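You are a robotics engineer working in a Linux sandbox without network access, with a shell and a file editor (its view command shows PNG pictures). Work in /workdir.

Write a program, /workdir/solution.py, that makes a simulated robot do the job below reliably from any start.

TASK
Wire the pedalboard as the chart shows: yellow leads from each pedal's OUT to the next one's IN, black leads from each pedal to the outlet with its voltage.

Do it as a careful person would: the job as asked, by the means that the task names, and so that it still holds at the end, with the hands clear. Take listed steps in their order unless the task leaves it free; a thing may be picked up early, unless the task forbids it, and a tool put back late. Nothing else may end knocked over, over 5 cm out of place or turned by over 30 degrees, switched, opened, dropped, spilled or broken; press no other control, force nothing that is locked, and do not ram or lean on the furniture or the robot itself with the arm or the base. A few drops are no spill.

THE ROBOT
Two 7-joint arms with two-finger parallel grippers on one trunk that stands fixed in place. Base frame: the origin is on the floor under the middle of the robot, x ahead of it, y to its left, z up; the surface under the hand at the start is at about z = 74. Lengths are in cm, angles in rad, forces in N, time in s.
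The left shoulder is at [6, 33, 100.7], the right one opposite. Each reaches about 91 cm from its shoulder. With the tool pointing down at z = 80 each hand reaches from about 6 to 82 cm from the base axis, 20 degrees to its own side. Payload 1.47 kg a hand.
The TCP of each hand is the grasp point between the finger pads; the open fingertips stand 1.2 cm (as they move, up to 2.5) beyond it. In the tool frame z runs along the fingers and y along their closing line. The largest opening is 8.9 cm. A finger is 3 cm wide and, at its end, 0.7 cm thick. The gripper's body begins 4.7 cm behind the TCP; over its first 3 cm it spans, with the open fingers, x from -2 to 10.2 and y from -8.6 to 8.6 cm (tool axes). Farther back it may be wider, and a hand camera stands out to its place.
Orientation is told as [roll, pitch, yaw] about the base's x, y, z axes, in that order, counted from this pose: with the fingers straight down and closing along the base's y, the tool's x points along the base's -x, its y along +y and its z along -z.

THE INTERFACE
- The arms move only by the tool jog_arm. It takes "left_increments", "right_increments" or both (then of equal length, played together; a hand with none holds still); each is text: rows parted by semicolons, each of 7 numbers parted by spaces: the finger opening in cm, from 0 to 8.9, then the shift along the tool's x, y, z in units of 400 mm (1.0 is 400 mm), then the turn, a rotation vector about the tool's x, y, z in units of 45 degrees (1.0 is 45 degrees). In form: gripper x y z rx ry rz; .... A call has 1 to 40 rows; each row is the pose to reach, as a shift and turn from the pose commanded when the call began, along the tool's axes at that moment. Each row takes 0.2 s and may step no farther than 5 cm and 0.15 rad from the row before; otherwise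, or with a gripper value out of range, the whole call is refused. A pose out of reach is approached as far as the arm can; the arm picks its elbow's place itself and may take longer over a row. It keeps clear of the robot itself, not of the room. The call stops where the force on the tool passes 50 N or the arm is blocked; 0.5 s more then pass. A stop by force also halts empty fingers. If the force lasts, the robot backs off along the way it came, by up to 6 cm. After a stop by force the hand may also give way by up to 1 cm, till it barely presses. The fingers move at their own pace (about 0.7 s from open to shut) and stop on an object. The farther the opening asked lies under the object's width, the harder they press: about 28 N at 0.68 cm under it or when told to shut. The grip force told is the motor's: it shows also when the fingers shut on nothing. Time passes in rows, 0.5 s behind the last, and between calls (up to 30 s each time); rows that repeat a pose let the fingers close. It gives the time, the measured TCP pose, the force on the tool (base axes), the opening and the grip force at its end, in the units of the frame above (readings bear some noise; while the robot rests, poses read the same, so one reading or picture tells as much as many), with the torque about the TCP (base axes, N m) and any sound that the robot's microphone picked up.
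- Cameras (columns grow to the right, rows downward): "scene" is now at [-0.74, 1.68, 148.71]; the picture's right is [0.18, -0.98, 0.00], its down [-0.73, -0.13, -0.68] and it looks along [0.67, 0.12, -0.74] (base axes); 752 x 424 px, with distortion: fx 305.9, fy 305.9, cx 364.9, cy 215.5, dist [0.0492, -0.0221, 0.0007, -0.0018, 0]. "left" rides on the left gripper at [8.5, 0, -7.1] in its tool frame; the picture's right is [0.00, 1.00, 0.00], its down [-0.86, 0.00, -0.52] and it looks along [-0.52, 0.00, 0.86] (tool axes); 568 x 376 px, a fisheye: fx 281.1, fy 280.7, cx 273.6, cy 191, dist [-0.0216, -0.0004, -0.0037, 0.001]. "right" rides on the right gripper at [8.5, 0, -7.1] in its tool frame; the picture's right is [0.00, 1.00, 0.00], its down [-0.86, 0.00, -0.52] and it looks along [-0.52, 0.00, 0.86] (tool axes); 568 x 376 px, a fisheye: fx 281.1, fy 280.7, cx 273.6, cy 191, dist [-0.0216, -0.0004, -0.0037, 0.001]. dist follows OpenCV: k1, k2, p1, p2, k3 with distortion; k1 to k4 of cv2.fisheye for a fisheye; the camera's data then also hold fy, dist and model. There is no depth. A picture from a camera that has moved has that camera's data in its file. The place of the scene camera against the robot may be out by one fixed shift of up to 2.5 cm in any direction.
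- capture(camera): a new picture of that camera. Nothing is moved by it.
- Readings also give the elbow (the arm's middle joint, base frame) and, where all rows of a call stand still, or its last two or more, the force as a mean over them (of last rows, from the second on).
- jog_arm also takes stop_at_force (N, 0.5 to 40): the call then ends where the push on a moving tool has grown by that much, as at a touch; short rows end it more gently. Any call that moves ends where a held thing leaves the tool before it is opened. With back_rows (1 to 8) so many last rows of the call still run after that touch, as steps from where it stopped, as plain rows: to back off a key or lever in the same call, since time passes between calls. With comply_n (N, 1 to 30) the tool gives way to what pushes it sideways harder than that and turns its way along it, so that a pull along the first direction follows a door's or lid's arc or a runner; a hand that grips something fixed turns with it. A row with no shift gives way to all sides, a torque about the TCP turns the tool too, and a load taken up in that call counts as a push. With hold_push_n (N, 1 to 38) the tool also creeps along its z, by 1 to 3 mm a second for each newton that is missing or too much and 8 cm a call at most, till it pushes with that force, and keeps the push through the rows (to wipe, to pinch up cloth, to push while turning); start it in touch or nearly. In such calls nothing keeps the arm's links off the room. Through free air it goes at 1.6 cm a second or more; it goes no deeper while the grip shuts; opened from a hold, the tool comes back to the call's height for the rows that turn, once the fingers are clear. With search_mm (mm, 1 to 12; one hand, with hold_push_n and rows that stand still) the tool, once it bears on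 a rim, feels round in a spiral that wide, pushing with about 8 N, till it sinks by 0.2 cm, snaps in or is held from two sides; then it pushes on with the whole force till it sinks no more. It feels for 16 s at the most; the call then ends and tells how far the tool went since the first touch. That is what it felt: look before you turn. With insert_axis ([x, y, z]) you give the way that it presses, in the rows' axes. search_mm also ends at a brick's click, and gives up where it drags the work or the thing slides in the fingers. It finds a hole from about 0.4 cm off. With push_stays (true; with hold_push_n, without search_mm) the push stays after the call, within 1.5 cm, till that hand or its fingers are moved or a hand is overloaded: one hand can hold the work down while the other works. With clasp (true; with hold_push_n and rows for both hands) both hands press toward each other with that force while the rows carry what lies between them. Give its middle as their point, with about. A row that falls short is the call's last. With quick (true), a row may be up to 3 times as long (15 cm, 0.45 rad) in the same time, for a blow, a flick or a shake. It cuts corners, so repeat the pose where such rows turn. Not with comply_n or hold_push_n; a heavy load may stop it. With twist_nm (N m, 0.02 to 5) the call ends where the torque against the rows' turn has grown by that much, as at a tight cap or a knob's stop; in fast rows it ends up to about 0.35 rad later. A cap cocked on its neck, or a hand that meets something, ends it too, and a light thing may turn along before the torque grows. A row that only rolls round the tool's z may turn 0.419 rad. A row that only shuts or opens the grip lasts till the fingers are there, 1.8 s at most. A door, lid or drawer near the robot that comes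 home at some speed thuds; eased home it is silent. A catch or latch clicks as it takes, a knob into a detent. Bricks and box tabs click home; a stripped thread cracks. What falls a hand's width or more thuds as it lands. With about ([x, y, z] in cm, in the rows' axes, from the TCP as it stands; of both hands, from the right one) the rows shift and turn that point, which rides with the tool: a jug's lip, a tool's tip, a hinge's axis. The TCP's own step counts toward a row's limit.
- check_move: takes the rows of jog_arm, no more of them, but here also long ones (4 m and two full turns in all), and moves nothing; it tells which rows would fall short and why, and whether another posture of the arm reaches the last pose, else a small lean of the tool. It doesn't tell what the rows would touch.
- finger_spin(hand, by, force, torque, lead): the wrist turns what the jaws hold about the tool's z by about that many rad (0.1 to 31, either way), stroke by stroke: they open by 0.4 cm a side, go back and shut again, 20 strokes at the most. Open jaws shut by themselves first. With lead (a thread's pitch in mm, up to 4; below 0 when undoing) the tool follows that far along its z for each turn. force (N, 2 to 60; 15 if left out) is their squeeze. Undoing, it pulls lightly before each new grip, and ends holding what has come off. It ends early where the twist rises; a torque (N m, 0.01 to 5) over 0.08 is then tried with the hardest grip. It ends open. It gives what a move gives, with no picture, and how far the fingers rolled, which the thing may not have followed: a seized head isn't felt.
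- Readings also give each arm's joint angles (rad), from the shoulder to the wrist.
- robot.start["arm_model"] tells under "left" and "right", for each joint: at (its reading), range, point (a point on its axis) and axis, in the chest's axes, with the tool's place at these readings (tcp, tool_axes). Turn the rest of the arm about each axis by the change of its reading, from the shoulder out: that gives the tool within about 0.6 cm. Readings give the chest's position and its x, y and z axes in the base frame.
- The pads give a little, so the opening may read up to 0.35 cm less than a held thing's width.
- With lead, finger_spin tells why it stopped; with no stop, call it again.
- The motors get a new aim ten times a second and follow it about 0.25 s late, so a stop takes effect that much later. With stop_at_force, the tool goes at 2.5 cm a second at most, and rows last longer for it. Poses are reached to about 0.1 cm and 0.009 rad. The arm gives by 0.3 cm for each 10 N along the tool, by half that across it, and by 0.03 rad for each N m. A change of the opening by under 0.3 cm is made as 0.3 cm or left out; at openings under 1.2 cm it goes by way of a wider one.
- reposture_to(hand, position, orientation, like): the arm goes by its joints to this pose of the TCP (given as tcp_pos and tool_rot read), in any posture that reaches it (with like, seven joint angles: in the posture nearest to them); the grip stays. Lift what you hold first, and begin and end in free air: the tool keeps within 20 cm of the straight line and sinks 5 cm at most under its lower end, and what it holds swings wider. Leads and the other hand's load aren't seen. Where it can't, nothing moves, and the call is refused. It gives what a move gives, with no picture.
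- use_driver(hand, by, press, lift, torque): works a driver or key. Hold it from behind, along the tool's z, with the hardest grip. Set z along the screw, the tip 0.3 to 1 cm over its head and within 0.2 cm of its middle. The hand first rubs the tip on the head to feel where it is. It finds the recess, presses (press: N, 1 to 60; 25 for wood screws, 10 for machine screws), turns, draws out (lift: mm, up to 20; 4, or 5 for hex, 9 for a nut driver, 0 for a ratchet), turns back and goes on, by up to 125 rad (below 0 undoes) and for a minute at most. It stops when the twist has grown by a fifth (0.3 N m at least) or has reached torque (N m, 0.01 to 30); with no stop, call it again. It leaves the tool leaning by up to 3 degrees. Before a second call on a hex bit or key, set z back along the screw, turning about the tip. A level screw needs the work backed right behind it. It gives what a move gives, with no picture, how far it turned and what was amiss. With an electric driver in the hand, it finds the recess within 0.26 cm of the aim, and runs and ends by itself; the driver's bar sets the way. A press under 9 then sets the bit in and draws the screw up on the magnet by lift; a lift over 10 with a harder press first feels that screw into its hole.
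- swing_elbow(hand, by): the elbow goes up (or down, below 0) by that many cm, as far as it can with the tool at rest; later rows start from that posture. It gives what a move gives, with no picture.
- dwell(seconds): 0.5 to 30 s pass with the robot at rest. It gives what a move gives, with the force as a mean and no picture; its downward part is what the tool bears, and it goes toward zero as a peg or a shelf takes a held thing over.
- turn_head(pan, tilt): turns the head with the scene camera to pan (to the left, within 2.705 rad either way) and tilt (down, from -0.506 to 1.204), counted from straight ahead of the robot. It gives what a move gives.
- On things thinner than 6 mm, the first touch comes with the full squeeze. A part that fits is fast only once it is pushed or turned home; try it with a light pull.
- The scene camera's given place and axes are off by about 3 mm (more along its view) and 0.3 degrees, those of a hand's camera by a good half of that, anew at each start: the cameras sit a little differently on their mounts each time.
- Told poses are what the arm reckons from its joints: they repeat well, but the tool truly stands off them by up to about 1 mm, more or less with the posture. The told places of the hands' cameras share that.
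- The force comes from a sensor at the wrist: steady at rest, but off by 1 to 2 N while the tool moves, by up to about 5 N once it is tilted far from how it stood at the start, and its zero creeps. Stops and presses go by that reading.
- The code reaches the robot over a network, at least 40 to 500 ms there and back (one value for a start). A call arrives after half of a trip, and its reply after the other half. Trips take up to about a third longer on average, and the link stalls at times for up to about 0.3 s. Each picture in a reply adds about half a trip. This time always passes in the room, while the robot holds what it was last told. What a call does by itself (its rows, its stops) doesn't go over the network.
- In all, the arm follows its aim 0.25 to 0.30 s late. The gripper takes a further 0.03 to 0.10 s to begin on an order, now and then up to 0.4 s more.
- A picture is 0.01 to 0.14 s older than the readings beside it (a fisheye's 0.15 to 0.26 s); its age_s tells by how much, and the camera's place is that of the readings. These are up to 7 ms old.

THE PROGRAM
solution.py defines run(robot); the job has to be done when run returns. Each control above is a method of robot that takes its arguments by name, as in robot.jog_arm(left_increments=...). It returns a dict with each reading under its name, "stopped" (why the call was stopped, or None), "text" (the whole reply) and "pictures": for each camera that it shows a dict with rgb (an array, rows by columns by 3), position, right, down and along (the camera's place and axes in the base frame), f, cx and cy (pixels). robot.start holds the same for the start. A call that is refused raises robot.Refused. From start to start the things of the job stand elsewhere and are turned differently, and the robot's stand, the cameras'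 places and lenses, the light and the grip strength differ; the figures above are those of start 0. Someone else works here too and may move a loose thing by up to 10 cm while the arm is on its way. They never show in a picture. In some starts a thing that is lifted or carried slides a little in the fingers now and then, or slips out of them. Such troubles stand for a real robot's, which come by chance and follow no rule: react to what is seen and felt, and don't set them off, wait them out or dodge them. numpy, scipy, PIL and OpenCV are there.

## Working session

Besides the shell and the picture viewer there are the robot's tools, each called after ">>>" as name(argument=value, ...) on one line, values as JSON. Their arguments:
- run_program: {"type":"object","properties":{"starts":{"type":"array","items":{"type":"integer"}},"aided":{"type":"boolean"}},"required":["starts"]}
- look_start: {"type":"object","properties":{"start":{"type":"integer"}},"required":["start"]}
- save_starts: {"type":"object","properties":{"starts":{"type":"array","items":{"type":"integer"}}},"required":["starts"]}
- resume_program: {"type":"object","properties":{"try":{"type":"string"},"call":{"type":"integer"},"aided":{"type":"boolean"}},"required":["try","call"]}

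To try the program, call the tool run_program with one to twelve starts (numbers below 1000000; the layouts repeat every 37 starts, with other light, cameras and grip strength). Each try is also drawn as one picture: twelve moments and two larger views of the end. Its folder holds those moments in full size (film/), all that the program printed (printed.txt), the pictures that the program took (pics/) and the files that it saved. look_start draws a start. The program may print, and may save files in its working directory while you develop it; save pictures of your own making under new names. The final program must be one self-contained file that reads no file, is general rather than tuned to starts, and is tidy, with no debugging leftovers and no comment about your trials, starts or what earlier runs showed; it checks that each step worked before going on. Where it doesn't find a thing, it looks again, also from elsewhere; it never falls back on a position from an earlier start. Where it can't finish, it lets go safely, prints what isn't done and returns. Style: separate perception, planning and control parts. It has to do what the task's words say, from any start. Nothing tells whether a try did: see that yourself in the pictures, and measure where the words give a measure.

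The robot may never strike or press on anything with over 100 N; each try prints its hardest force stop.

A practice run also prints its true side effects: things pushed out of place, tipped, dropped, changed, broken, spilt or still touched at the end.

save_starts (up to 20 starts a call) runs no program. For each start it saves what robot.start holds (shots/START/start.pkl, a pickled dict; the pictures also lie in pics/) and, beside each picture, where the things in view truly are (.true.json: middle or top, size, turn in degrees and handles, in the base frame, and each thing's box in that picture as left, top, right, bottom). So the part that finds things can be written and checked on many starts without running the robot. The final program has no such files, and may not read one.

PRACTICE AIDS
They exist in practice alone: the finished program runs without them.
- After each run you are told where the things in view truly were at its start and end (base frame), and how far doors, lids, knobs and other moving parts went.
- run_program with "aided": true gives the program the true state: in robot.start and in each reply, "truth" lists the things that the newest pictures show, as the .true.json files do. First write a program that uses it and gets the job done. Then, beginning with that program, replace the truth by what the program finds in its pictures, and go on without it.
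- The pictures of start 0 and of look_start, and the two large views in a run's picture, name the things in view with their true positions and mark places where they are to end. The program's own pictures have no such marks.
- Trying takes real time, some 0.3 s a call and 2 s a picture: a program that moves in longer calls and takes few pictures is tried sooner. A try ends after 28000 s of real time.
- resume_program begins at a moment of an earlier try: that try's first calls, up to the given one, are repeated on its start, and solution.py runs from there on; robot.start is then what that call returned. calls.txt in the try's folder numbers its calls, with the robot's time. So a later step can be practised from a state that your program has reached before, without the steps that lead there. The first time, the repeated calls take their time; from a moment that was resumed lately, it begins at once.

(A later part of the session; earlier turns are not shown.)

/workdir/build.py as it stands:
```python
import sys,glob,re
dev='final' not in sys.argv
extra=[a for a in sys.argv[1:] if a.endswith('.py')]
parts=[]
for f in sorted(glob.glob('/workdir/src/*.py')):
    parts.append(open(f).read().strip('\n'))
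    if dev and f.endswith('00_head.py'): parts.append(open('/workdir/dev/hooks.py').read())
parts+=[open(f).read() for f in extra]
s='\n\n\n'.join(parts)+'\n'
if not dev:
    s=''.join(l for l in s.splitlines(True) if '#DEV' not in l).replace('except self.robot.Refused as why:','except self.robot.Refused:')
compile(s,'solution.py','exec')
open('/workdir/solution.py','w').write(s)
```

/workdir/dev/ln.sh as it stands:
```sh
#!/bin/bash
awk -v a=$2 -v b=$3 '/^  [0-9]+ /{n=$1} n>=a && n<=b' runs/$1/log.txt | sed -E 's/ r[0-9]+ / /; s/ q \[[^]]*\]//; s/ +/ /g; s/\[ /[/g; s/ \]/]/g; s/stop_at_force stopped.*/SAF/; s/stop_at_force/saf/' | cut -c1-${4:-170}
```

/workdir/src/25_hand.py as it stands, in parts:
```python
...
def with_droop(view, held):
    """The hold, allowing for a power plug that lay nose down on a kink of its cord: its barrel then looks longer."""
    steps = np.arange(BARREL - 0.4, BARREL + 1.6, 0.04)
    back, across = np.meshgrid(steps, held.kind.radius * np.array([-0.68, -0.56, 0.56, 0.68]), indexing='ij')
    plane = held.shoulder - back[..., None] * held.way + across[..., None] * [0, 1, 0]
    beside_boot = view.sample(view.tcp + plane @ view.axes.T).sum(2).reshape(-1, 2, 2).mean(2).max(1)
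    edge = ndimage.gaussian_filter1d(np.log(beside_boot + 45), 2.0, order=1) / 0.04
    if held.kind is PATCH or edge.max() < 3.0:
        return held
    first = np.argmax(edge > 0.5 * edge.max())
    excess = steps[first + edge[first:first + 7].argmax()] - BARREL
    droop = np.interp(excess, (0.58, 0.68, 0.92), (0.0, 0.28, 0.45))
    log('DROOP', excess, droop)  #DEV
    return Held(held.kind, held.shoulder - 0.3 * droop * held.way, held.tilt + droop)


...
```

```bash
cd /workdir; cut -c1-190 runs/043_start28/log.txt | sed -n 14,75p
```

```text
  310 l jog1 t639 r1478 [45.54 21.55 76.73] err [ 0.01  0.   -0.01] h-0.99/-1.00 tilt0.094 F [-0.4 -0.7 -0.5] gap 1.16 q [ 0.3  0.2  0.   2.5  0.2  0.4 -0.9]  
  [shot 2 call 311]
HOLD 1.16 [ 2.13 -0.05  2.34] [-0.04  0.01]
  312 l jog15 t643 r1495 [45.56 21.55 83.99] err [ 0.02  0.   -0.01] h-1.00/-0.99 tilt0.098 F [-0.2 -0.6 -0.5] gap 1.16 q [ 0.3 -0.  -0.   2.5  0.1  0.6 -0.8] stop_at_force 
CARRY hoist False
  313 l jog28 t649 r1521 [54.54 12.38 84.59] err [ 0.09  0.02 -0.04] h0.03/0.03 tilt0.091 F [-0.5 -0.6 -0.6] gap 1.16 q [ 0.4  0.3 -0.   2.1 -0.   0.7  0.5] stop_at_force 
  [shot 3 call 314]
HOLD 1.16 [ 2.09 -0.05  2.33] [-0.04 -0.02]
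BOARD [60.37  7.95  2.91] -0.12
DROOP 0.52 0.00
STEADY [  8.88 -14.56] 0.40 0.10
  315 r travel0 t653 r1532 [69.68 -6.47 93.09] err [ 0.01 -0.12  0.09] h0.39/0.40 tilt0.101 F [0.7 0.3 0.3] gap 8.88 q [ 0.4  0.8  0.   1.1 -0.   1.2  0. ]  
  316 r jog3 t655 r1537 [69.64 -6.25 86.4 ] err [-0.03  0.1  -0.01] h0.39/0.40 tilt0.096 F [0.9 0.1 0.7] gap 0.00 q [ 0.4  0.8  0.   1.2 -0.   1.   0. ]  
  317 r jog8 t658 r1541 [69.75 -6.33 84.09] err [ 0.08  0.02 -0.02] h0.40/0.40 tilt0.105 F [0.7 0.4 0.4] gap 0.00 q [ 0.4  0.8  0.   1.2 -0.   1.   0. ] stop_at_force 
  318 r jog10 t660 r1547 [69.7  -6.32 83.53] err [0.03 0.03 0.62] h0.39/0.40 tilt0.094 F [0.8 0.3 1. ] gap 0.00 q [ 0.4  0.8  0.   1.2 -0.   1.   0. ] stop_at_force stopped in row 8 (right h
  319 l jog1 t661 r1551 [56.31 12.56 84.59] err [-0.07  0.13  0.  ] h0.03/0.03 tilt0.096 F [-0.7 -0.2 -0.9] gap 1.16 q [ 0.4  0.3 -0.   2.  -0.   0.7  0.5]  
  320 l jog8 t663 r1561 [56.49 12.36 80.91] err [ 0.11 -0.07  0.05] h0.03/0.03 tilt0.096 F [-0.4 -0.7 -0.3] gap 1.16 q [ 0.4  0.4 -0.   2.  -0.1  0.6  0.5] stop_at_force 
  321 l jog1 t664 r1565 [56.29 12.45 80.87] err [-0.09  0.02  0.01] h0.03/0.03 tilt0.087 F [-0.6 -0.6 -0.8] gap 1.16 q [ 0.4  0.4 -0.   2.  -0.   0.6  0.5]  
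  322 l jog7 t666 r1572 [57.   12.46 80.89] err [-0.58 -0.01  0.03] h0.03/0.03 tilt0.100 F [ 0.5 -0.3  1.2] gap 1.16 q [ 0.4  0.4 -0.   2.  -0.1  0.6  0.5] stop_at_force stopped in row 5 (le
  323 r nudge3 t667 r1577 [69.64 -6.35 83.57] err [1.15 0.23 3.04] h0.39/0.00 tilt0.134 F [ 6.5 -0.5 29.3] gap 0.00 q [ 0.4  0.8  0.   1.3 -0.   0.9  0. ]  
  PUSH 0.98 [1.1 0.3 2. ] 0.01 -0.00 1.16 other [0.9 0.4 0.5]
  324 l nudge2 t669 r1582 [57.18 12.44 80.93] err [-0.22 -0.04 -0.05] h0.03/0.00 tilt0.089 F [-3.7 -1.3 -0.2] gap 1.16 q [ 0.4  0.4 -0.   2.  -0.   0.7  0.5]  
  PUSH 0.80 [-3.1 -0.7  0.6] -0.01 0.00 1.16 other [ 6.7 -0.4 29.1]
  325 l nudge2 t670 r1587 [57.28 12.44 80.95] err [-0.52 -0.03 -0.06] h0.03/0.00 tilt0.088 F [-11.2   1.    3.6] gap 1.16 q [ 0.4  0.4 -0.   2.  -0.   0.7  0.5]  
  PUSH 0.70 [-10.6   1.6   4.4] -0.01 0.00 1.16 other [ 7.  -0.1 29. ]
  326 l nudge2 t671 r1591 [57.33 12.46 80.96] err [-0.87 -0.11 -0.25] h0.03/0.00 tilt0.084 F [-14.7  -0.5   2.1] gap 1.16 q [ 0.4  0.4 -0.   2.  -0.   0.7  0.4]  
  PUSH 0.65 [-14.1   0.1   2.9] -0.01 -0.00 1.16 other [ 7.2 -0.2 28.7]
  327 l jog3 t672 r1596 [57.35 12.47 80.97] err [0.02 0.01 0.01] h0.03/0.03 tilt0.079 F [ 2.1 -1.7 -2.6] gap 1.16 q [ 0.4  0.4 -0.   2.  -0.   0.7  0.5]  
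  328 r jog3 t674 r1600 [69.63 -6.35 83.56] err [-0.01  0.   -0.01] h0.39/0.39 tilt0.133 F [1.  0.2 0.3] gap 0.00 q [ 0.4  0.8  0.   1.3 -0.   0.9  0. ]  
INSERT set() off [-0.63 -0.01  0.11] tilt -0.02 yaw 0.00
  329 l jog1 t675 r1604 [57.21 12.43 80.95] err [-0.14 -0.04 -0.02] h0.03/0.03 tilt0.079 F [-0.7 -0.7 -0.3] gap 1.88 q [ 0.4  0.4 -0.   2.  -0.   0.7  0.5]  
  [shot 4 call 330]
BOARD [60.41  7.9   2.86] -0.12
  331 l jog1 t676 r1607 [57.54 12.48 80.72] err [ 0.06  0.06 -0.07] h0.02/0.03 tilt0.089 F [-0.5 -0.7 -0.3] gap 1.88 q [ 0.4  0.4 -0.   2.  -0.   0.6  0.4]  
  332 l jog1 t677 r1610 [57.54 12.47 80.73] err [ 0.   -0.01  0.01] h0.02/0.02 tilt0.089 F [-0.8 -0.9 -0.1] gap 1.20 q [ 0.4  0.4 -0.   2.  -0.   0.6  0.4]  
  333 r nudge3 t679 r1614 [69.51 -6.36 83.64] err [1.09 0.25 3.08] h0.39/0.00 tilt0.173 F [ 6.  -0.7 29.3] gap 0.00 q [ 0.4  0.8  0.   1.4 -0.   0.8  0. ]  
  PUSH 0.54 [-0.3 -0.2  0.2] -0.01 -0.01 1.20 other [0.7 0.2 0. ]
  334 l nudge2 t680 r1619 [57.57 12.44 80.72] err [-0.37 -0.03 -0.02] h0.03/0.00 tilt0.093 F [-7.1  0.9  2.5] gap 1.20 q [ 0.4  0.4 -0.   2.  -0.   0.6  0.5]  
  PUSH 0.51 [-6.6  1.6  2.8] -0.00 0.00 1.20 other [ 6.5 -0.6 29. ]
  335 l nudge2 t681 r1623 [57.72 12.47 80.73] err [-0.62 -0.1  -0.14] h0.03/0.00 tilt0.085 F [-10.3  -0.6   0.8] gap 1.16 q [ 0.4  0.4 -0.   2.  -0.   0.7  0.4]  
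  PUSH 0.36 [-9.8  0.1  1.1] -0.01 -0.00 1.16 other [ 6.6 -0.5 28.9]
  336 l nudge2 t682 r1628 [58.11 12.48 80.71] err [-0.63 -0.11 -0.21] h0.03/0.00 tilt0.085 F [-10.6  -0.2   0.5] gap 1.16 q [ 0.4  0.5 -0.   1.9 -0.   0.7  0.4]   heard: snap
  PUSH -0.03 [-10.1   0.5   0.8] -0.01 -0.00 1.16 other [ 6.6 -0.7 28.8]
  337 l jog3 t684 r1632 [58.1  12.48 80.7 ] err [-0.01  0.   -0.01] h0.03/0.03 tilt0.091 F [ 0.5 -0.9 -0.2] gap 1.16 q [ 0.4  0.5 -0.   1.9 -0.   0.7  0.4]  
  338 r jog3 t685 r1637 [69.46 -6.38 83.64] err [-0.05 -0.02  0.  ] h0.39/0.39 tilt0.175 F [0.5 0.1 0.6] gap 0.00 q [ 0.4  0.8  0.   1.4 -0.   0.8  0. ]  
INSERT {'snap'} off [ 0.02  0.05 -0.09] tilt -0.00 yaw -0.00
  339 l jog1 t686 r1640 [58.1  12.48 80.7 ] err [0. 0. 0.] h0.03/0.03 tilt0.091 F [-0.6 -0.5 -0.4] gap 1.88 q [ 0.4  0.5 -0.   1.9 -0.   0.7  0.5]  
  340 l jog2 t688 r1642 [58.   12.52 86.47] err [-0.1   0.04 -0.03] h0.03/0.03 tilt0.091 F [-0.7 -0.8 -0.6] gap 1.88 q [ 0.4  0.3 -0.   1.9 -0.   0.8  0.4]  
  341 l jog4 t689 r1644 [58.16 12.43 93.03] err [ 0.06 -0.05  0.03] h0.03/0.03 tilt0.087 F [-0.3 -0.8 -0.5] gap 8.88 q [ 0.4  0.3 -0.   1.8 -0.   1.   0.4]  
  342 r jog1 t691 r1646 [69.55 -6.4  86.46] err [ 0.09 -0.02 -0.04] h0.39/0.39 tilt0.176 F [0.8 0.1 0.2] gap 0.00 q [ 0.4  0.7  0.   1.3 -0.   0.9  0. ]  
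  343 r jog4 t693 r1648 [69.37 -6.32 93.06] err [-0.09  0.06  0.06] h0.39/0.39 tilt0.173 F [1.  0.4 0.2] gap 8.88 q [ 0.4  0.7  0.   1.3 -0.   1.   0. ]  
  344 r travel0 t696 r1651 [ 35.96 -52.09 103.71] err [-0.06 -0.09  0.01] h-0.50/-0.50 tilt0.199 F [0.9 0.1 0.2] gap 8.88 q [-0.6 -0.6  0.   2.4  0.   1.1 -0.1]  
LINK ('FUZZ 9V', 'POWER 9V') attempt 1 empty []
END
  345 l travel0 t697 r1653 [43.1  19.44 99.53] err [0.03 0.03 0.03] h0.03/0.03 tilt0.330 F [-0.7 -0.7  0.1] gap 8.88 q [ 0.4 -0.5  0.   2.5 -0.2  0.8  0.5]  
  [shot 5 call 346]
  347 l travel0 t700 r1657 [ 35.96  52.01 103.71] err [-0.06  0.01  0.01] h0.50/0.50 tilt0.204 F [-0.4 -0.5  0. ] gap 8.88 q [-0.6 -0.6  0.   2.4  0.   1.1 -0.1]  
  348 r travel0 t702 r1660 [43.74 -4.52 99.47] err [-0.02  0.06 -0.03] h0.03/0.03 tilt0.330 F [ 0.8  0.2 -0.1] gap 8.88 q [ 0.8 -0.2 -0.   2.2 -0.3  0.8  0.9]  
  [shot 6 call 349]
```

```bash
cd /workdir && sed -i 's/np.interp(excess, (0.58, 0.68, 0.92), (0.0, 0.28, 0.45))/np.interp(excess, (0.46, 0.52, 0.92), (0.0, 0.16, 0.45))/' src/25_hand.py && python -m dev.t_pitch3 && python build.py dev/e99.py
```

```text
026_start49 31 ('DROOP', np.float64(0.5200000000000009), np.float64(0.16000000000000064)) [True]
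026_start49 35 ('DROOP', np.float64(0.48000000000000087), np.float64(0.053333333333335606)) [True]
026_start49 43 ('DROOP', np.float64(0.5200000000000009), np.float64(0.16000000000000064)) [True]
026_start49 49 ('DROOP', np.float64(0.48000000000000087), np.float64(0.053333333333335606)) [True]
026_start49 53 ('DROOP', np.float64(0.48000000000000087), np.float64(0.053333333333335606)) [True]
028_start34 77 ('DROOP', np.float64(0.8400000000000012), np.float64(0.3920000000000009)) [False, True]
029_start25 53 ('DROOP', np.float64(0.48000000000000087), np.float64(0.053333333333335606)) [True]
029_start28 45 ('DROOP', np.float64(0.8000000000000012), np.float64(0.3630000000000009)) [False, False]
029_start29 77 ('DROOP', np.float64(0.680000000000001), np.float64(0.27600000000000074)) [False, False, False, True]
035_start111 68 ('DROOP', np.float64(0.5200000000000009), np.float64(0.16000000000000064)) [True]
041_start234 114 ('DROOP', np.float64(0.8800000000000012), np.float64(0.42100000000000093)) [False, False]
041_start234 139 ('DROOP', np.float64(0.9200000000000013), np.float64(0.45)) [False, False, False]
449 449 [0.02 0.16 0.2  0.28 0.36 0.48]
```

>>> resume_program(try="029_start28", call=301)

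```text
start 28: the program ran to its end; ended at 693 s after 37 calls; force stops 0; side effects: none; picture: runs/044_start28/film.png
truly, at the start (base frame, cm): patch lead middle [57.1, 23.8, 74.3]; patch plug middle [50.7, 30.9, 74.7], turned 9.0 degrees; patch plug middle [54.2, 32.9, 74.7], turned -3.0 degrees; patch lead middle [48.3, 4.1, 74.3]; patch plug middle [49.1, 13.7, 74.7], turned -35.0 degrees; patch plug middle [52.9, 12.5, 74.7], turned -53.0 degrees; patch lead middle [36.9, -21.2, 74.3]; patch plug middle [38.0, -11.7, 74.7], turned -38.0 degrees; patch plug middle [41.8, -13.0, 74.7], turned -55.0 degrees; power lead middle [67.6, 44.6, 74.3]; power plug middle [57.7, 46.4, 74.6], turned 59.0 degrees; power plug middle [59.1, 50.1, 74.6], turned -58.0 degrees; power lead middle [58.6, 42.3, 74.2]; power plug middle [49.4, 40.9, 74.6], turned 95.0 degrees; power plug middle [48.6, 44.8, 74.6], turned -69.0 degrees; power lead middle [60.2, -6.4, 74.3]
truly, at the end (base frame, cm): patch lead middle [50.4, 24.9, 77.8]; patch plug middle [59.7, 27.0, 78.7], turned -109.0 degrees; patch plug middle [59.8, 23.0, 78.7], turned -89.0 degrees; patch lead middle [52.3, 7.6, 77.5]; patch plug middle [59.9, 16.6, 78.7], turned 93.0 degrees; patch plug middle [60.3, -0.9, 78.7], turned -117.0 degrees; patch lead middle [51.2, -9.7, 77.8]; patch plug middle [60.5, -7.3, 78.7], turned 92.0 degrees; patch plug middle [60.6, -11.3, 78.7], turned 93.0 degrees; power lead middle [67.6, 44.6, 74.3]; power plug middle [57.7, 46.4, 74.6], turned 59.0 degrees; power plug middle [59.1, 50.1, 74.6], turned -58.0 degrees; power lead middle [50.3, 21.9, 76.5]; power plug middle [58.6, 30.2, 78.7], turned -96.0 degrees; power plug middle [58.9, 12.5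, 78.7], turned 99.0 degrees; power lead middle [60.2, -6.4, 74.3]
```

```bash
cd /workdir; dev/ln.sh 044_start28 313 340 150 | cut -c1-150 | grep -v " r jog"
```

```text
 313 l jog28 t650 [54.4 12.4 84.47] err [0.03 0.04 -0.08] h0.03/0.03 tilt0.099 F [-0.5 -0.6 -0.9] gap 1.16 saf 
 [shot 3 call 314]
HOLD 1.16 [2.16 -0.04 2.28] [-0.04 0.02]
BOARD [60.37 7.91 2.9] -0.12
DROOP 0.76 0.33
STEADY [8.88 -14.56] 0.40 0.10
 315 r travel0 t654 [69.73 -6.52 93.04] err [0.06 -0.13 0.04] h0.40/0.40 tilt0.101 F [0.7 0.4 0.3] gap 8.88 
 319 l jog3 t662 [55.81 12.34 84.54] err [-0.05 -0.06 0.07] h0.02/0.03 tilt0.433 F [-0.5 -0.8 -0.7] gap 1.16 
 320 l jog10 t665 [55.92 12.33 79.86] err [0.06 -0.07 -0.07] h0.03/0.03 tilt0.433 F [-0.3 -0.7 -0.5] gap 1.16 saf 
 321 l jog1 t666 [55.87 12.46 79.99] err [0.01 0.06 0.06] h0.03/0.03 tilt0.441 F [-0.3 -0.7 -0.4] gap 1.16 
 322 l jog6 t668 [56.77 12.44 79.84] err [-0.29 0. -0.09] h0.03/0.03 tilt0.428 F [-6.8 0.4 0.7] gap 1.16 saf 
 323 r nudge3 t669 [69.62 -6.34 83.59] err [1.13 0.27 3.05] h0.40/0.00 tilt0.138 F [6.9 1. 29.4] gap 0.00 
 PUSH 0.69 [-6.5 1.1 1.1] -0.01 0.00 1.16 other [0.7 0.1 0.2]
 324 l nudge2 t670 [56.93 12.44 79.86] err [-0.24 -0.07 -0.03] h0.03/0.00 tilt0.426 F [-10.4 0.8 1.3] gap 1.16 
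 PUSH 0.53 [-10.1 1.5 1.7] -0.01 -0.00 1.16 other [7.1 0.8 29.1]
 325 l nudge2 t672 [57.25 12.51 79.86] err [-0.32 -0.09 -0.11] h0.03/0.00 tilt0.428 F [-9.8 -0.9 -0.5] gap 1.16 heard: snap
 PUSH 0.21 [-9.5 -0.2 -0.1] -0.01 -0.00 1.16 other [7. 0.9 29.3]
 326 l jog3 t673 [57.26 12.52 79.87] err [0.01 0.01 0.01] h0.02/0.03 tilt0.425 F [-3.8 -0.9 -1.] gap 1.16 
INSERT {'snap'} off [-0.2 0.07 -0.06] tilt -0.01 yaw -0.01
 328 l jog1 t676 [57.5 12.48 79.94] err [0.24 -0.04 0.07] h0.02/0.02 tilt0.433 F [-0.5 -0.5 -0.4] gap 1.84 
 329 l jog2 t678 [57.49 12.52 86.43] err [-0.01 0.04 -0.07] h0.02/0.02 tilt0.431 F [-0.5 -0.7 -0.4] gap 1.84 
 330 l jog4 t679 [57.5 12.4 93.09] err [0. -0.08 0.09] h0.02/0.02 tilt0.433 F [-0.4 -0.7 0.1] gap 8.88 
 333 r travel0 t685 [35.97 -52.01 103.69] err [-0.05 -0.01 -0.01] h-0.50/-0.50 tilt0.204 F [0.7 0.2 0.5] gap 8.88 
LINK ('FUZZ 9V', 'POWER 9V') attempt 1 empty []
END
 334 l travel0 t687 [43.06 19.42 99.45] err [0.03 0.01 -0.05] h0.03/0.03 tilt0.332 F [-0.5 -0.8 0.1] gap 8.88 
 [shot 4 call 335]
 336 l travel0 t690 [35.99 52.04 103.73] err [-0.03 0.04 0.03] h0.50/0.50 tilt0.201 F [-0.6 -0.8 -0.2] gap 8.88 
 337 r travel0 t693 [43.75 -4.66 99.56] err [0.02 -0.08 0.06] h0.03/0.03 tilt0.332 F [0.8 0.1 0.3] gap 8.88 
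 [shot 5 call 338]
```

```bash
cd /workdir && python build.py && cp -r src v/src_run045
```

```text
(no output)
```

>>> run_program(starts=[271,283,284,295,259,280,281,282,286,287,288,291])

```text
start 271: the program ran to its end; ended at 1232 s after 586 calls; force stops 0; side effects: none; picture: runs/045_start271/film.png
truly, at the start (base frame, cm): patch lead middle [35.2, 32.4, 74.3]; patch plug middle [36.5, 41.8, 74.7], turned -39.0 degrees; patch plug middle [40.2, 40.5, 74.7], turned -56.0 degrees; patch lead middle [43.3, 12.4, 74.3]; patch plug middle [46.8, 21.3, 74.7], turned -52.0 degrees; patch plug middle [50.1, 19.1, 74.7], turned -69.0 degrees; patch lead middle [46.5, -9.9, 74.5]; patch plug middle [45.7, -3.0, 74.7], turned -150.0 degrees; patch plug middle [49.3, -1.4, 74.7], turned -145.0 degrees; power lead middle [52.5, 47.8, 74.3]; power plug middle [43.2, 51.6, 74.6], turned -123.0 degrees; power plug middle [45.4, 54.9, 74.6], turned -124.0 degrees; power lead middle [59.6, 43.3, 74.3]; power plug middle [50.6, 38.5, 74.6], turned 59.0 degrees; power plug middle [49.6, 42.4, 74.6], turned -160.0 degrees; power lead middle [57.5, -18.2, 74.4]
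truly, at the end (base frame, cm): patch lead middle [47.6, 29.1, 77.5]; patch plug middle [56.8, 31.7, 78.7], turned 93.0 degrees; patch plug middle [56.9, 27.7, 78.7], turned 100.0 degrees; patch lead middle [49.4, 12.4, 77.3]; patch plug middle [57.0, 21.3, 78.7], turned 93.0 degrees; patch plug middle [57.5, 3.9, 78.7], turned -107.0 degrees; patch lead middle [51.0, -0.6, 78.4]; patch plug middle [57.6, -2.6, 78.7], turned 100.0 degrees; patch plug middle [57.6, -6.6, 78.7], turned -90.0 degrees; power lead middle [47.5, 25.8, 77.7]; power plug middle [56.1, 17.2, 78.7], turned -73.0 degrees; power plug middle [55.7, 34.9, 78.7], turned 95.0 degrees; power lead middle [47.3, 19.2, 77.6]; power plug middle [56.2, 14.1, 78.7], turned 92.0 degrees; power plug middle [55.9, 24.5, 78.7], turned -102.0 degrees; power lead middle [48.9, -0.9, 77.0]

start 283: the program ran to its end; ended at 1091 s after 561 calls; force stops 0; side effects: none; picture: runs/045_start283/film.png
truly, at the start (base frame, cm): patch lead middle [36.0, 21.6, 74.3]; patch plug middle [35.5, 31.2, 74.7], turned -28.0 degrees; patch plug middle [39.5, 30.5, 74.7], turned -46.0 degrees; patch lead middle [39.9, 0.7, 74.3]; patch plug middle [33.2, 7.5, 74.7], turned 10.0 degrees; patch plug middle [36.5, 9.7, 74.7], turned 2.0 degrees; patch lead middle [41.8, -16.9, 74.3]; patch plug middle [38.2, -8.7, 74.7], turned 6.0 degrees; patch plug middle [41.9, -7.2, 74.7], turned 6.0 degrees; power lead middle [51.5, 53.8, 74.3]; power plug middle [41.6, 51.4, 74.6], turned 74.0 degrees; power plug middle [41.5, 55.4, 74.6], turned -24.0 degrees; power lead middle [53.6, 42.1, 74.2]; power plug middle [45.8, 35.4, 74.6], turned 97.0 degrees; power plug middle [45.0, 39.3, 74.6], turned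 -76.0 degrees; power lead middle [52.2, -13.4, 78.7]
truly, at the end (base frame, cm): patch lead middle [40.9, 30.2, 77.7]; patch plug middle [50.2, 32.4, 78.7], turned 91.0 degrees; patch plug middle [50.2, 28.4, 78.7], turned 112.0 degrees; patch lead middle [43.2, 12.8, 76.6]; patch plug middle [50.1, 22.0, 78.7], turned 92.0 degrees; patch plug middle [50.2, 4.5, 78.7], turned -99.0 degrees; patch lead middle [41.5, -2.3, 77.3]; patch plug middle [50.3, -1.9, 78.7], turned -104.0 degrees; patch plug middle [50.4, -5.9, 78.7], turned -91.0 degrees; power lead middle [42.1, 18.6, 76.8]; power plug middle [49.2, 14.8, 78.7], turned -90.0 degrees; power plug middle [49.2, 25.1, 78.7], turned -95.0 degrees; power lead middle [44.1, 24.1, 77.4]; power plug middle [49.2, 17.8, 78.8], turned 86.0 degrees; power plug middle [49.1, 35.5, 78.7], turned 84.0 degrees; power lead middle [40.4, 6.1, 77.4]

start 284: the program ran to its end; ended at 1269 s after 524 calls; force stops 0; side effects: none; picture: runs/045_start284/film.png
truly, at the start (base frame, cm): patch lead middle [42.5, 22.3, 74.3]; patch plug middle [44.8, 31.6, 74.7], turned -45.0 degrees; patch plug middle [48.4, 29.9, 74.7], turned -62.0 degrees; patch lead middle [60.3, -6.3, 74.3]; patch plug middle [58.2, 3.1, 74.7], turned -21.0 degrees; patch plug middle [62.2, 3.1, 74.7], turned -31.0 degrees; patch lead middle [41.3, -21.1, 74.3]; patch plug middle [41.0, -11.6, 74.7], turned -29.0 degrees; patch plug middle [44.9, -12.3, 74.7], turned -47.0 degrees; power lead middle [56.1, 37.1, 74.3]; power plug middle [46.0, 38.0, 74.6], turned 56.0 degrees; power plug middle [47.1, 41.8, 74.6], turned -42.0 degrees; power lead middle [68.3, 27.1, 74.2]; power plug middle [59.3, 22.5, 74.6],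 turned 76.0 degrees; power plug middle [58.2, 26.4, 74.6], turned 38.0 degrees; power lead middle [64.6, -13.6, 74.3]
truly, at the end (base frame, cm): patch lead middle [58.1, 20.1, 77.8]; patch plug middle [67.4, 22.2, 78.7], turned 91.0 degrees; patch plug middle [67.4, 18.2, 78.7], turned 100.0 degrees; patch lead middle [59.6, 3.1, 77.1]; patch plug middle [67.4, 11.8, 78.7], turned 100.0 degrees; patch plug middle [67.3, -5.7, 78.7], turned -91.0 degrees; patch lead middle [58.1, -14.3, 77.4]; patch plug middle [67.3, -12.1, 78.7], turned 91.0 degrees; patch plug middle [67.3, -16.1, 78.7], turned 114.0 degrees; power lead middle [57.4, 11.1, 76.9]; power plug middle [66.3, 4.6, 78.7], turned -89.0 degrees; power plug middle [66.3, 15.0, 78.7], turned -94.0 degrees; power lead middle [58.1, 16.6, 76.2]; power plug middle [66.2, 7.7, 78.7], turned 88.0 degrees; power plug middle [66.3, 25.4, 78.7], turned 97.0 degrees; power lead middle [59.2, -8.8, 77.1]

start 295: the program ran to its end; ended at 1263 s after 601 calls; force stops 0; side effects: none; picture: runs/045_start295/film.png
truly, at the start (base frame, cm): patch lead middle [53.4, 23.1, 74.3]; patch plug middle [50.8, 32.3, 74.7], turned -15.0 degrees; patch plug middle [54.8, 32.6, 74.7], turned -32.0 degrees; patch lead middle [62.7, 1.6, 74.3]; patch plug middle [57.9, 9.9, 74.7], turned -4.0 degrees; patch plug middle [61.7, 11.2, 74.7], turned -17.0 degrees; patch lead middle [52.8, -8.1, 74.3]; patch plug middle [56.4, 0.8, 74.7], turned -59.0 degrees; patch plug middle [59.7, -1.5, 74.7], turned -129.0 degrees; power lead middle [53.6, 49.9, 74.3]; power plug middle [45.9, 43.3, 74.6], turned 102.0 degrees; power plug middle [44.0, 46.8, 74.6], turned 41.0 degrees; power lead middle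 [70.1, 28.9, 74.3]; power plug middle [60.0, 28.5, 74.6], turned 62.0 degrees; power plug middle [60.6, 32.4, 74.6], turned -15.0 degrees; power lead middle [64.4, -16.0, 74.2]
truly, at the end (base frame, cm): patch lead middle [58.5, 25.9, 77.1]; patch plug middle [67.7, 27.7, 78.7], turned 89.0 degrees; patch plug middle [67.5, 23.7, 78.7], turned 97.0 degrees; patch lead middle [59.1, 9.0, 77.3]; patch plug middle [67.2, 17.3, 78.7], turned -144.0 degrees; patch plug middle [66.5, -0.2, 78.7], turned -94.0 degrees; patch lead middle [57.0, -8.4, 77.6]; patch plug middle [66.2, -6.6, 78.7], turned 89.0 degrees; patch plug middle [66.1, -10.6, 78.7], turned 98.0 degrees; power lead middle [57.9, 15.3, 77.6]; power plug middle [66.4, 20.5, 78.7], turned -100.0 degrees; power plug middle [65.8, 10.1, 78.7], turned -92.0 degrees; power lead middle [59.0, 21.9, 77.5]; power plug middle [66.1, 13.2, 78.7], turned -95.0 degrees; power plug middle [66.8, 31.0, 78.7], turned -102.0 degrees; power lead middle [57.3, 2.6, 76.8]

start 259: the program ran to its end; ended at 1129 s after 525 calls; force stops 0; side effects: none; picture: runs/045_start259/film.png
truly, at the start (base frame, cm): patch lead middle [55.6, 20.5, 74.3]; patch plug middle [50.7, 28.7, 74.7], turned -2.0 degrees; patch plug middle [54.4, 30.0, 74.7], turned -14.0 degrees; patch lead middle [56.6, 3.3, 74.3]; patch plug middle [50.4, 10.6, 74.7], turned 7.0 degrees; patch plug middle [53.9, 12.5, 74.7], turned -4.0 degrees; patch lead middle [63.9, -14.9, 74.3]; patch plug middle [60.0, -6.1, 74.7], turned -15.0 degrees; patch plug middle [63.9, -5.3, 74.7], turned -29.0 degrees; power lead middle [63.7, 48.9, 74.3]; power plug middle [53.9, 46.3, 74.6], turned 76.0 degrees; power plug middle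 [53.7, 50.2, 74.6], turned -22.0 degrees; power lead middle [70.8, 39.7, 74.2]; power plug middle [63.8, 32.2, 74.6], turned 95.0 degrees; power plug middle [63.1, 36.2, 74.6], turned -74.0 degrees; power lead middle [65.8, -23.4, 74.6]
truly, at the end (base frame, cm): patch lead middle [61.0, 30.3, 77.5]; patch plug middle [70.3, 32.3, 78.7], turned 91.0 degrees; patch plug middle [70.2, 28.3, 78.7], turned 117.0 degrees; patch lead middle [62.4, 13.2, 77.3]; patch plug middle [70.3, 21.9, 78.7], turned 91.0 degrees; patch plug middle [70.2, 4.4, 78.7], turned -103.0 degrees; patch lead middle [60.8, -3.9, 77.6]; patch plug middle [70.2, -2.0, 78.7], turned 107.0 degrees; patch plug middle [70.0, -6.0, 78.7], turned -91.0 degrees; power lead middle [62.2, 18.5, 77.0]; power plug middle [69.2, 14.7, 78.7], turned -90.0 degrees; power plug middle [69.3, 25.1, 78.7], turned 85.0 degrees; power lead middle [63.2, 24.2, 77.7]; power plug middle [69.2, 17.8, 78.6], turned 136.0 degrees; power plug middle [69.3, 35.5, 78.7], turned -77.0 degrees; power lead middle [62.4, 1.2, 77.3]

start 280: the program crashed; ended at 2440 s after 1103 calls; force stops 3, the hardest at 58 N; side effects: pb patch2 b is still touched; picture: runs/045_start280/film.png
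truly, at the start (base frame, cm): patch lead middle [33.6, 32.1, 74.3]; patch plug middle [35.9, 41.4, 74.7], turned -45.0 degrees; patch plug middle [39.4, 39.6, 74.7], turned -62.0 degrees; patch lead middle [45.0, 7.2, 74.3]; patch plug middle [38.3, 14.1, 74.7], turned 10.0 degrees; patch plug middle [41.7, 16.2, 74.7], turned 0.0 degrees; patch lead middle [42.5, -10.0, 74.3]; patch plug middle [39.6, -2.4, 74.7], turned 20.0 degrees; patch plug middle [43.1, -0.4, 74.7], turned -35.0 degrees; power lead middle [59.2, 52.4, 74.3]; power plug middle [49.2, 51.6, 74.6], turned 65.0 degrees; power plug middle [49.7, 55.6, 74.6], turned -33.0 degrees; power lead middle [63.4, 46.0, 74.3]; power plug middle [53.4, 44.4, 74.6], turned 70.0 degrees; power plug middle [53.5, 48.4, 74.6], turned -28.0 degrees; power lead middle [54.4, -14.1, 74.2]
truly, at the end (base frame, cm): patch lead middle [41.5, 30.5, 77.5]; patch plug middle [50.8, 32.4, 78.7], turned 89.0 degrees; patch plug middle [50.7, 28.4, 78.8], turned 91.0 degrees; patch lead middle [42.9, 12.9, 76.7]; patch plug middle [50.4, 22.0, 78.8], turned 90.0 degrees; patch plug middle [49.8, 4.5, 78.9], turned 111.0 degrees; patch lead middle [32.1, -4.8, 80.8]; patch plug middle [29.8, -2.7, 75.2], turned 98.0 degrees; patch plug middle [34.8, -5.4, 88.6], turned 94.0 degrees; power lead middle [40.8, 26.8, 77.6]; power plug middle [49.2, 17.9, 78.8], turned -96.0 degrees; power plug middle [49.8, 35.7, 78.7], turned 87.0 degrees; power lead middle [40.9, 19.8, 77.2]; power plug middle [49.1, 14.9, 78.8], turned 89.0 degrees; power plug middle [49.5, 25.2, 78.8], turned 104.0 degrees; power lead middle [52.9, -14.7, 74.4]
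Traceback (most recent call last):
  File "solution.py", line 1884, in run
    job.wire_all()
    ~~~~~~~~~~~~^^
  File "solution.py", line 1863, in wire_all
    self.wire(link)
    ~~~~~~~~~^^^^^^
  File "solution.py", line 1423, in wire
    self.begin_anew(link, anchor)
    ~~~~~~~~~~~~~~~^^^^^^^^^^^^^^
  File "solution.py", line 1828, in begin_anew
    self.deliver(arm, drawn, anchor, None, True)
    ~~~~~~~~~~~~^^^^^^^^^^^^^^^^^^^^^^^^^^^^^^^^
  File "solution.py", line 1549, in deliver
    if self.carry(arm, held, socket, tether, hoist):
       ~~~~~~~~~~^^^^^^^^^^^^^^^^^^^^^^^^^^^^^^^^^^
  File "solution.py", line 1617, in carry
    return self.hoist(arm, held.kind) and self.lay_out(arm, held.kind, socket, before)
           ~~~~~~~~~~^^^^^^^^^^^^^^^^
  File "solution.py", line 1628, in hoist
    arm.move(*lift, step=0.5, stop_at_force=4.0)
    ~~~~~~~~^^^^^^^^^^^^^^^^^^^^^^^^^^^^^^^^^^^^
  File "solution.py", line 1200, in move
    if not self.jog(poses[first:first + self.MOST_ROWS], **options):
           ~~~~~~~~^^^^^^^^^^^^^^^^^^^^^^^^^^^^^^^^^^^^^^^^^^^^^^^^
  File "solution.py", line 1173, in jog
    told(self, 'jog', len(poses), poses[-1], options)  #DEV
    ~~~~^^^^^^^^^^^^^^^^^^^^^^^^^^^^^^^^^^^^^^^^^^^^^
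  File "solution.py", line 192, in told
    if time.time()-_T0>_CAP: raise SystemError('dev cap')
                             ^^^^^^^^^^^^^^^^^^^^^^^^^^^^
SystemError: dev cap

start 281: the program crashed; ended at 1779 s after 688 calls; force stops 0; side effects: pb power3 a is still touched; picture: runs/045_start281/film.png
truly, at the start (base frame, cm): patch lead middle [46.7, 27.4, 74.3]; patch plug middle [40.9, 35.0, 74.7], turned 6.0 degrees; patch plug middle [44.5, 36.7, 74.7], turned -11.0 degrees; patch lead middle [45.3, 3.0, 74.3]; patch plug middle [40.4, 11.2, 74.7], turned 0.0 degrees; patch plug middle [44.2, 12.5, 74.7], turned -18.0 degrees; patch lead middle [53.2, -16.5, 74.3]; patch plug middle [50.8, -8.6, 74.7], turned 16.0 degrees; patch plug middle [54.5, -7.0, 74.7], turned -148.0 degrees; power lead middle [66.9, 51.6, 74.2]; power plug middle [57.8, 47.0, 74.6], turned 100.0 degrees; power plug middle [56.8, 50.9, 74.6], turned 101.0 degrees; power lead middle [66.7, 41.7, 74.3]; power plug middle [56.9, 39.3, 74.6], turned 75.0 degrees; power plug middle [56.7, 43.3, 74.6], turned -23.0 degrees; power lead middle [65.6, -21.0, 74.2]
truly, at the end (base frame, cm): patch lead middle [51.0, 24.3, 77.5]; patch plug middle [60.1, 27.2, 78.7], turned 91.0 degrees; patch plug middle [60.1, 23.2, 78.7], turned 110.0 degrees; patch lead middle [52.3, 8.0, 77.4]; patch plug middle [60.2, 16.8, 78.7], turned 92.0 degrees; patch plug middle [60.2, -0.6, 78.7], turned -94.0 degrees; patch lead middle [52.4, -5.8, 78.4]; patch plug middle [60.3, -7.1, 78.7], turned -120.0 degrees; patch plug middle [60.3, -11.1, 78.7], turned -91.0 degrees; power lead middle [51.3, 13.9, 77.0]; power plug middle [59.2, 9.7, 78.7], turned -111.0 degrees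; power plug middle [59.0, 12.7, 78.7], turned -95.0 degrees; power lead middle [51.8, 22.3, 77.9]; power plug middle [59.1, 20.0, 78.7], turned -90.0 degrees; power plug middle [59.0, 30.4, 78.7], turned 95.0 degrees; power lead middle [51.1, -3.9, 76.5]
Traceback (most recent call last):
  File "solution.py", line 1884, in run
    job.wire_all()
    ~~~~~~~~~~~~^^
  File "solution.py", line 1863, in wire_all
    self.wire(link)
    ~~~~~~~~~^^^^^^
  File "solution.py", line 1418, in wire
    searches += not self.first_end(link)
                    ~~~~~~~~~~~~~~^^^^^^
  File "solution.py", line 1451, in first_end
    self.place(grasp, None, hoist, plan_draw(table, plug))
    ~~~~~~~~~~^^^^^^^^^^^^^^^^^^^^^^^^^^^^^^^^^^^^^^^^^^^^
  File "solution.py", line 1543, in place
    self.deliver(arm, held, grasp.socket, tether, hoist)
    ~~~~~~~~~~~~^^^^^^^^^^^^^^^^^^^^^^^^^^^^^^^^^^^^^^^^
  File "solution.py", line 1549, in deliver
    if self.carry(arm, held, socket, tether, hoist):
       ~~~~~~~~~~^^^^^^^^^^^^^^^^^^^^^^^^^^^^^^^^^^
  File "solution.py", line 1623, in carry
    return arm.move(*path, before, step=0.5, stop_at_force=5.0 if tether is not None else 8.0)
           ~~~~~~~~^^^^^^^^^^^^^^^^^^^^^^^^^^^^^^^^^^^^^^^^^^^^^^^^^^^^^^^^^^^^^^^^^^^^^^^^^^^
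  File "solution.py", line 1200, in move
    if not self.jog(poses[first:first + self.MOST_ROWS], **options):
           ~~~~~~~~^^^^^^^^^^^^^^^^^^^^^^^^^^^^^^^^^^^^^^^^^^^^^^^^
  File "solution.py", line 1173, in jog
    told(self, 'jog', len(poses), poses[-1], options)  #DEV
    ~~~~^^^^^^^^^^^^^^^^^^^^^^^^^^^^^^^^^^^^^^^^^^^^^
  File "solution.py", line 192, in told
    if time.time()-_T0>_CAP: raise SystemError('dev cap')
                             ^^^^^^^^^^^^^^^^^^^^^^^^^^^^
SystemError: dev cap

start 282: the program ran to its end; ended at 1244 s after 591 calls; force stops 0; side effects: none; picture: runs/045_start282/film.png
truly, at the start (base frame, cm): patch lead middle [43.6, 20.6, 74.3]; patch plug middle [39.7, 29.3, 74.7], turned -56.0 degrees; patch plug middle [43.6, 30.2, 74.7], turned -118.0 degrees; patch lead middle [42.2, 5.6, 74.3]; patch plug middle [43.0, 15.1, 74.8], turned -76.0 degrees; patch plug middle [46.9, 13.9, 74.7], turned -34.0 degrees; patch lead middle [57.9, -12.7, 74.3]; patch plug middle [52.0, -5.1, 74.7], turned 5.0 degrees; patch plug middle [55.7, -3.4, 74.7], turned -8.0 degrees; power lead middle [67.6, 52.6, 74.2]; power plug middle [59.9, 46.0, 74.6], turned 119.0 degrees; power plug middle [57.9, 49.4, 74.6], turned 119.0 degrees; power lead middle [61.5, 26.0, 74.3]; power plug middle [52.2, 30.0, 74.6], turned 38.0 degrees; power plug middle [54.4, 33.3, 74.6], turned -53.0 degrees; power lead middle [57.7, -18.4, 74.2]
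truly, at the end (base frame, cm): patch lead middle [52.8, 25.3, 77.5]; patch plug middle [62.0, 27.6, 78.7], turned 92.0 degrees; patch plug middle [62.0, 23.6, 78.7], turned -103.0 degrees; patch lead middle [54.6, 8.3, 77.2]; patch plug middle [62.2, 17.1, 78.7], turned 92.0 degrees; patch plug middle [62.5, -0.3, 78.7], turned -102.0 degrees; patch lead middle [53.4, -8.9, 77.6]; patch plug middle [62.6, -6.7, 78.7], turned -98.0 degrees; patch plug middle [62.8, -10.7, 78.7], turned -93.0 degrees; power lead middle [52.7, 14.8, 77.1]; power plug middle [61.3, 10.0, 78.7], turned 92.0 degrees; power plug middle [61.2, 20.3, 78.7], turned -89.0 degrees; power lead middle [52.6, 21.9, 76.3]; power plug middle [60.9, 30.7, 78.7], turned 104.0 degrees; power plug middle [61.3, 13.1, 78.7], turned -92.0 degrees; power lead middle [59.6, -2.4, 78.4]

start 286: the program ran to its end; ended at 1141 s after 535 calls; force stops 0; side effects: none; picture: runs/045_start286/film.png
truly, at the start (base frame, cm): patch lead middle [42.9, 25.5, 74.3]; patch plug middle [43.2, 35.1, 74.7], turned -33.0 degrees; patch plug middle [47.1, 34.1, 74.7], turned -50.0 degrees; patch lead middle [50.4, 1.4, 74.3]; patch plug middle [46.2, 10.0, 74.7], turned -5.0 degrees; patch plug middle [50.1, 10.9, 74.7], turned -23.0 degrees; patch lead middle [58.6, -6.9, 74.3]; patch plug middle [56.5, 2.4, 74.7], turned -86.0 degrees; patch plug middle [60.5, 2.4, 74.7], turned -82.0 degrees; power lead middle [59.9, 51.8, 74.3]; power plug middle [49.7, 50.9, 74.6], turned 75.0 degrees; power plug middle [50.4, 54.8, 74.6], turned 70.0 degrees; power lead middle [64.8, 45.1, 74.3]; power plug middle [57.1, 38.4, 74.6], turned -48.0 degrees; power plug middle [55.2, 41.9, 74.6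], turned 117.0 degrees; power lead middle [63.4, -11.3, 74.4]
truly, at the end (base frame, cm): patch lead middle [58.3, 30.3, 77.4]; patch plug middle [67.5, 32.5, 78.7], turned 91.0 degrees; patch plug middle [67.6, 28.5, 78.7], turned -104.0 degrees; patch lead middle [60.2, 13.3, 76.7]; patch plug middle [67.6, 22.0, 78.7], turned 91.0 degrees; patch plug middle [67.6, 4.6, 78.7], turned -103.0 degrees; patch lead middle [58.7, -3.3, 77.0]; patch plug middle [67.6, -1.8, 78.7], turned -95.0 degrees; patch plug middle [67.6, -5.8, 78.7], turned -93.0 degrees; power lead middle [58.6, 20.0, 76.3]; power plug middle [66.6, 14.9, 78.7], turned 90.0 degrees; power plug middle [66.6, 25.3, 78.7], turned -91.0 degrees; power lead middle [60.1, 25.9, 77.6]; power plug middle [66.5, 17.9, 78.7], turned 138.0 degrees; power plug middle [66.6, 35.7, 78.7], turned -89.0 degrees; power lead middle [59.3, 6.4, 77.7]

start 287: the program ran to its end; ended at 1258 s after 638 calls; force stops 0; side effects: none; picture: runs/045_start287/film.png
truly, at the start (base frame, cm): patch lead middle [57.1, 23.8, 74.3]; patch plug middle [50.7, 30.9, 74.7], turned 9.0 degrees; patch plug middle [54.2, 32.9, 74.7], turned -3.0 degrees; patch lead middle [48.3, 4.1, 74.3]; patch plug middle [49.1, 13.7, 74.7], turned -35.0 degrees; patch plug middle [52.9, 12.5, 74.7], turned -53.0 degrees; patch lead middle [36.9, -21.2, 74.3]; patch plug middle [38.0, -11.7, 74.7], turned -38.0 degrees; patch plug middle [41.8, -13.0, 74.7], turned -55.0 degrees; power lead middle [67.6, 44.6, 74.3]; power plug middle [57.7, 46.4, 74.6], turned 59.0 degrees; power plug middle [59.1, 50.1, 74.6], turned -58.0 degrees; power lead middle [58.6, 42.3, 74.2]; power plug middle [49.4, 40.9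, 74.6], turned 95.0 degrees; power plug middle [48.6, 44.8, 74.6], turned -69.0 degrees; power lead middle [60.2, -6.4, 74.3]
truly, at the end (base frame, cm): patch lead middle [50.5, 24.8, 77.4]; patch plug middle [59.7, 27.0, 78.7], turned -103.0 degrees; patch plug middle [59.7, 23.0, 78.7], turned -89.0 degrees; patch lead middle [52.5, 8.3, 77.5]; patch plug middle [59.9, 16.6, 78.7], turned 93.0 degrees; patch plug middle [60.5, -0.9, 78.7], turned 99.0 degrees; patch lead middle [51.4, -9.6, 77.8]; patch plug middle [60.7, -7.3, 78.7], turned 92.0 degrees; patch plug middle [60.6, -11.3, 78.7], turned 97.0 degrees; power lead middle [50.1, 20.5, 78.2]; power plug middle [59.1, 12.5, 78.7], turned 86.0 degrees; power plug middle [58.6, 30.1, 78.7], turned 90.0 degrees; power lead middle [52.6, 13.6, 77.0]; power plug middle [59.2, 9.4, 78.7], turned -88.0 degrees; power plug middle [58.9, 19.7, 78.7], turned 94.0 degrees; power lead middle [50.6, 0.5, 77.4]

start 288: the program ran to its end; ended at 1084 s after 527 calls; force stops 0; side effects: none; picture: runs/045_start288/film.png
truly, at the start (base frame, cm): patch lead middle [42.3, 23.8, 74.3]; patch plug middle [40.4, 33.2, 74.7], turned -19.0 degrees; patch plug middle [44.4, 33.1, 74.7], turned -37.0 degrees; patch lead middle [54.9, -1.6, 74.3]; patch plug middle [48.6, 5.7, 74.7], turned 10.0 degrees; patch plug middle [52.1, 7.6, 74.7], turned -8.0 degrees; patch lead middle [49.2, -23.6, 74.4]; patch plug middle [50.3, -15.7, 74.7], turned -9.0 degrees; patch plug middle [54.3, -15.5, 74.7], turned -26.0 degrees; power lead middle [64.6, 47.7, 74.2]; power plug middle [57.8, 40.2, 74.6], turned 126.0 degrees; power plug middle [55.4, 43.4, 74.6], turned 126.0 degrees; power lead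 middle [61.7, 35.0, 74.2]; power plug middle [53.0, 29.8, 74.6], turned 94.0 degrees; power plug middle [51.6, 33.6, 74.6], turned -32.0 degrees; power lead middle [62.4, -23.5, 74.2]
truly, at the end (base frame, cm): patch lead middle [52.7, 20.4, 77.5]; patch plug middle [61.9, 22.5, 78.7], turned 91.0 degrees; patch plug middle [62.0, 18.5, 78.7], turned 117.0 degrees; patch lead middle [54.2, 3.3, 77.2]; patch plug middle [62.0, 12.1, 78.7], turned 91.0 degrees; patch plug middle [62.0, -5.4, 78.7], turned -95.0 degrees; patch lead middle [54.1, -10.6, 78.2]; patch plug middle [62.0, -11.8, 78.7], turned -100.0 degrees; patch plug middle [62.0, -15.8, 78.7], turned -91.0 degrees; power lead middle [52.9, 9.2, 76.5]; power plug middle [61.0, 4.9, 78.7], turned -93.0 degrees; power plug middle [61.0, 15.3, 78.7], turned -90.0 degrees; power lead middle [54.9, 15.7, 77.9]; power plug middle [61.0, 8.0, 78.7], turned 107.0 degrees; power plug middle [60.8, 25.7, 78.7], turned -81.0 degrees; power lead middle [53.2, -10.1, 75.9]

start 291: the program ran to its end; ended at 1242 s after 541 calls; force stops 0; side effects: none; picture: runs/045_start291/film.png
truly, at the start (base frame, cm): patch lead middle [59.6, 29.2, 74.3]; patch plug middle [52.9, 36.1, 74.7], turned 11.0 degrees; patch plug middle [56.3, 38.2, 74.7], turned -1.0 degrees; patch lead middle [45.7, 6.6, 74.3]; patch plug middle [46.3, 16.1, 74.7], turned -35.0 degrees; patch plug middle [50.2, 15.1, 74.7], turned -52.0 degrees; patch lead middle [48.1, -15.2, 74.3]; patch plug middle [43.2, -6.9, 74.7], turned -1.0 degrees; patch plug middle [47.0, -5.7, 74.7], turned -18.0 degrees; power lead middle [75.7, 54.7, 74.3]; power plug middle [66.0, 52.1, 74.6], turned 85.0 degrees; power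 plug middle [65.7, 56.1, 74.6], turned -34.0 degrees; power lead middle [64.8, 49.4, 74.2]; power plug middle [55.0, 47.3, 74.6], turned 85.0 degrees; power plug middle [54.8, 51.3, 74.6], turned -73.0 degrees; power lead middle [66.0, -16.1, 74.3]
truly, at the end (base frame, cm): patch lead middle [53.6, 30.4, 77.6]; patch plug middle [62.9, 32.3, 78.7], turned -106.0 degrees; patch plug middle [62.8, 28.3, 78.7], turned -91.0 degrees; patch lead middle [54.9, 13.2, 77.2]; patch plug middle [62.7, 21.8, 78.7], turned 91.0 degrees; patch plug middle [62.6, 4.4, 78.7], turned -100.0 degrees; patch lead middle [53.3, -4.1, 77.4]; patch plug middle [62.5, -2.0, 78.7], turned 91.0 degrees; patch plug middle [62.5, -6.0, 78.7], turned 96.0 degrees; power lead middle [53.6, 18.3, 77.3]; power plug middle [61.8, 25.1, 78.7], turned -91.0 degrees; power plug middle [61.7, 14.7, 78.7], turned -93.0 degrees; power lead middle [53.3, 26.9, 76.4]; power plug middle [61.9, 35.5, 78.7], turned -96.0 degrees; power plug middle [61.7, 17.8, 78.7], turned -95.0 degrees; power lead middle [54.4, 1.4, 77.3]
```

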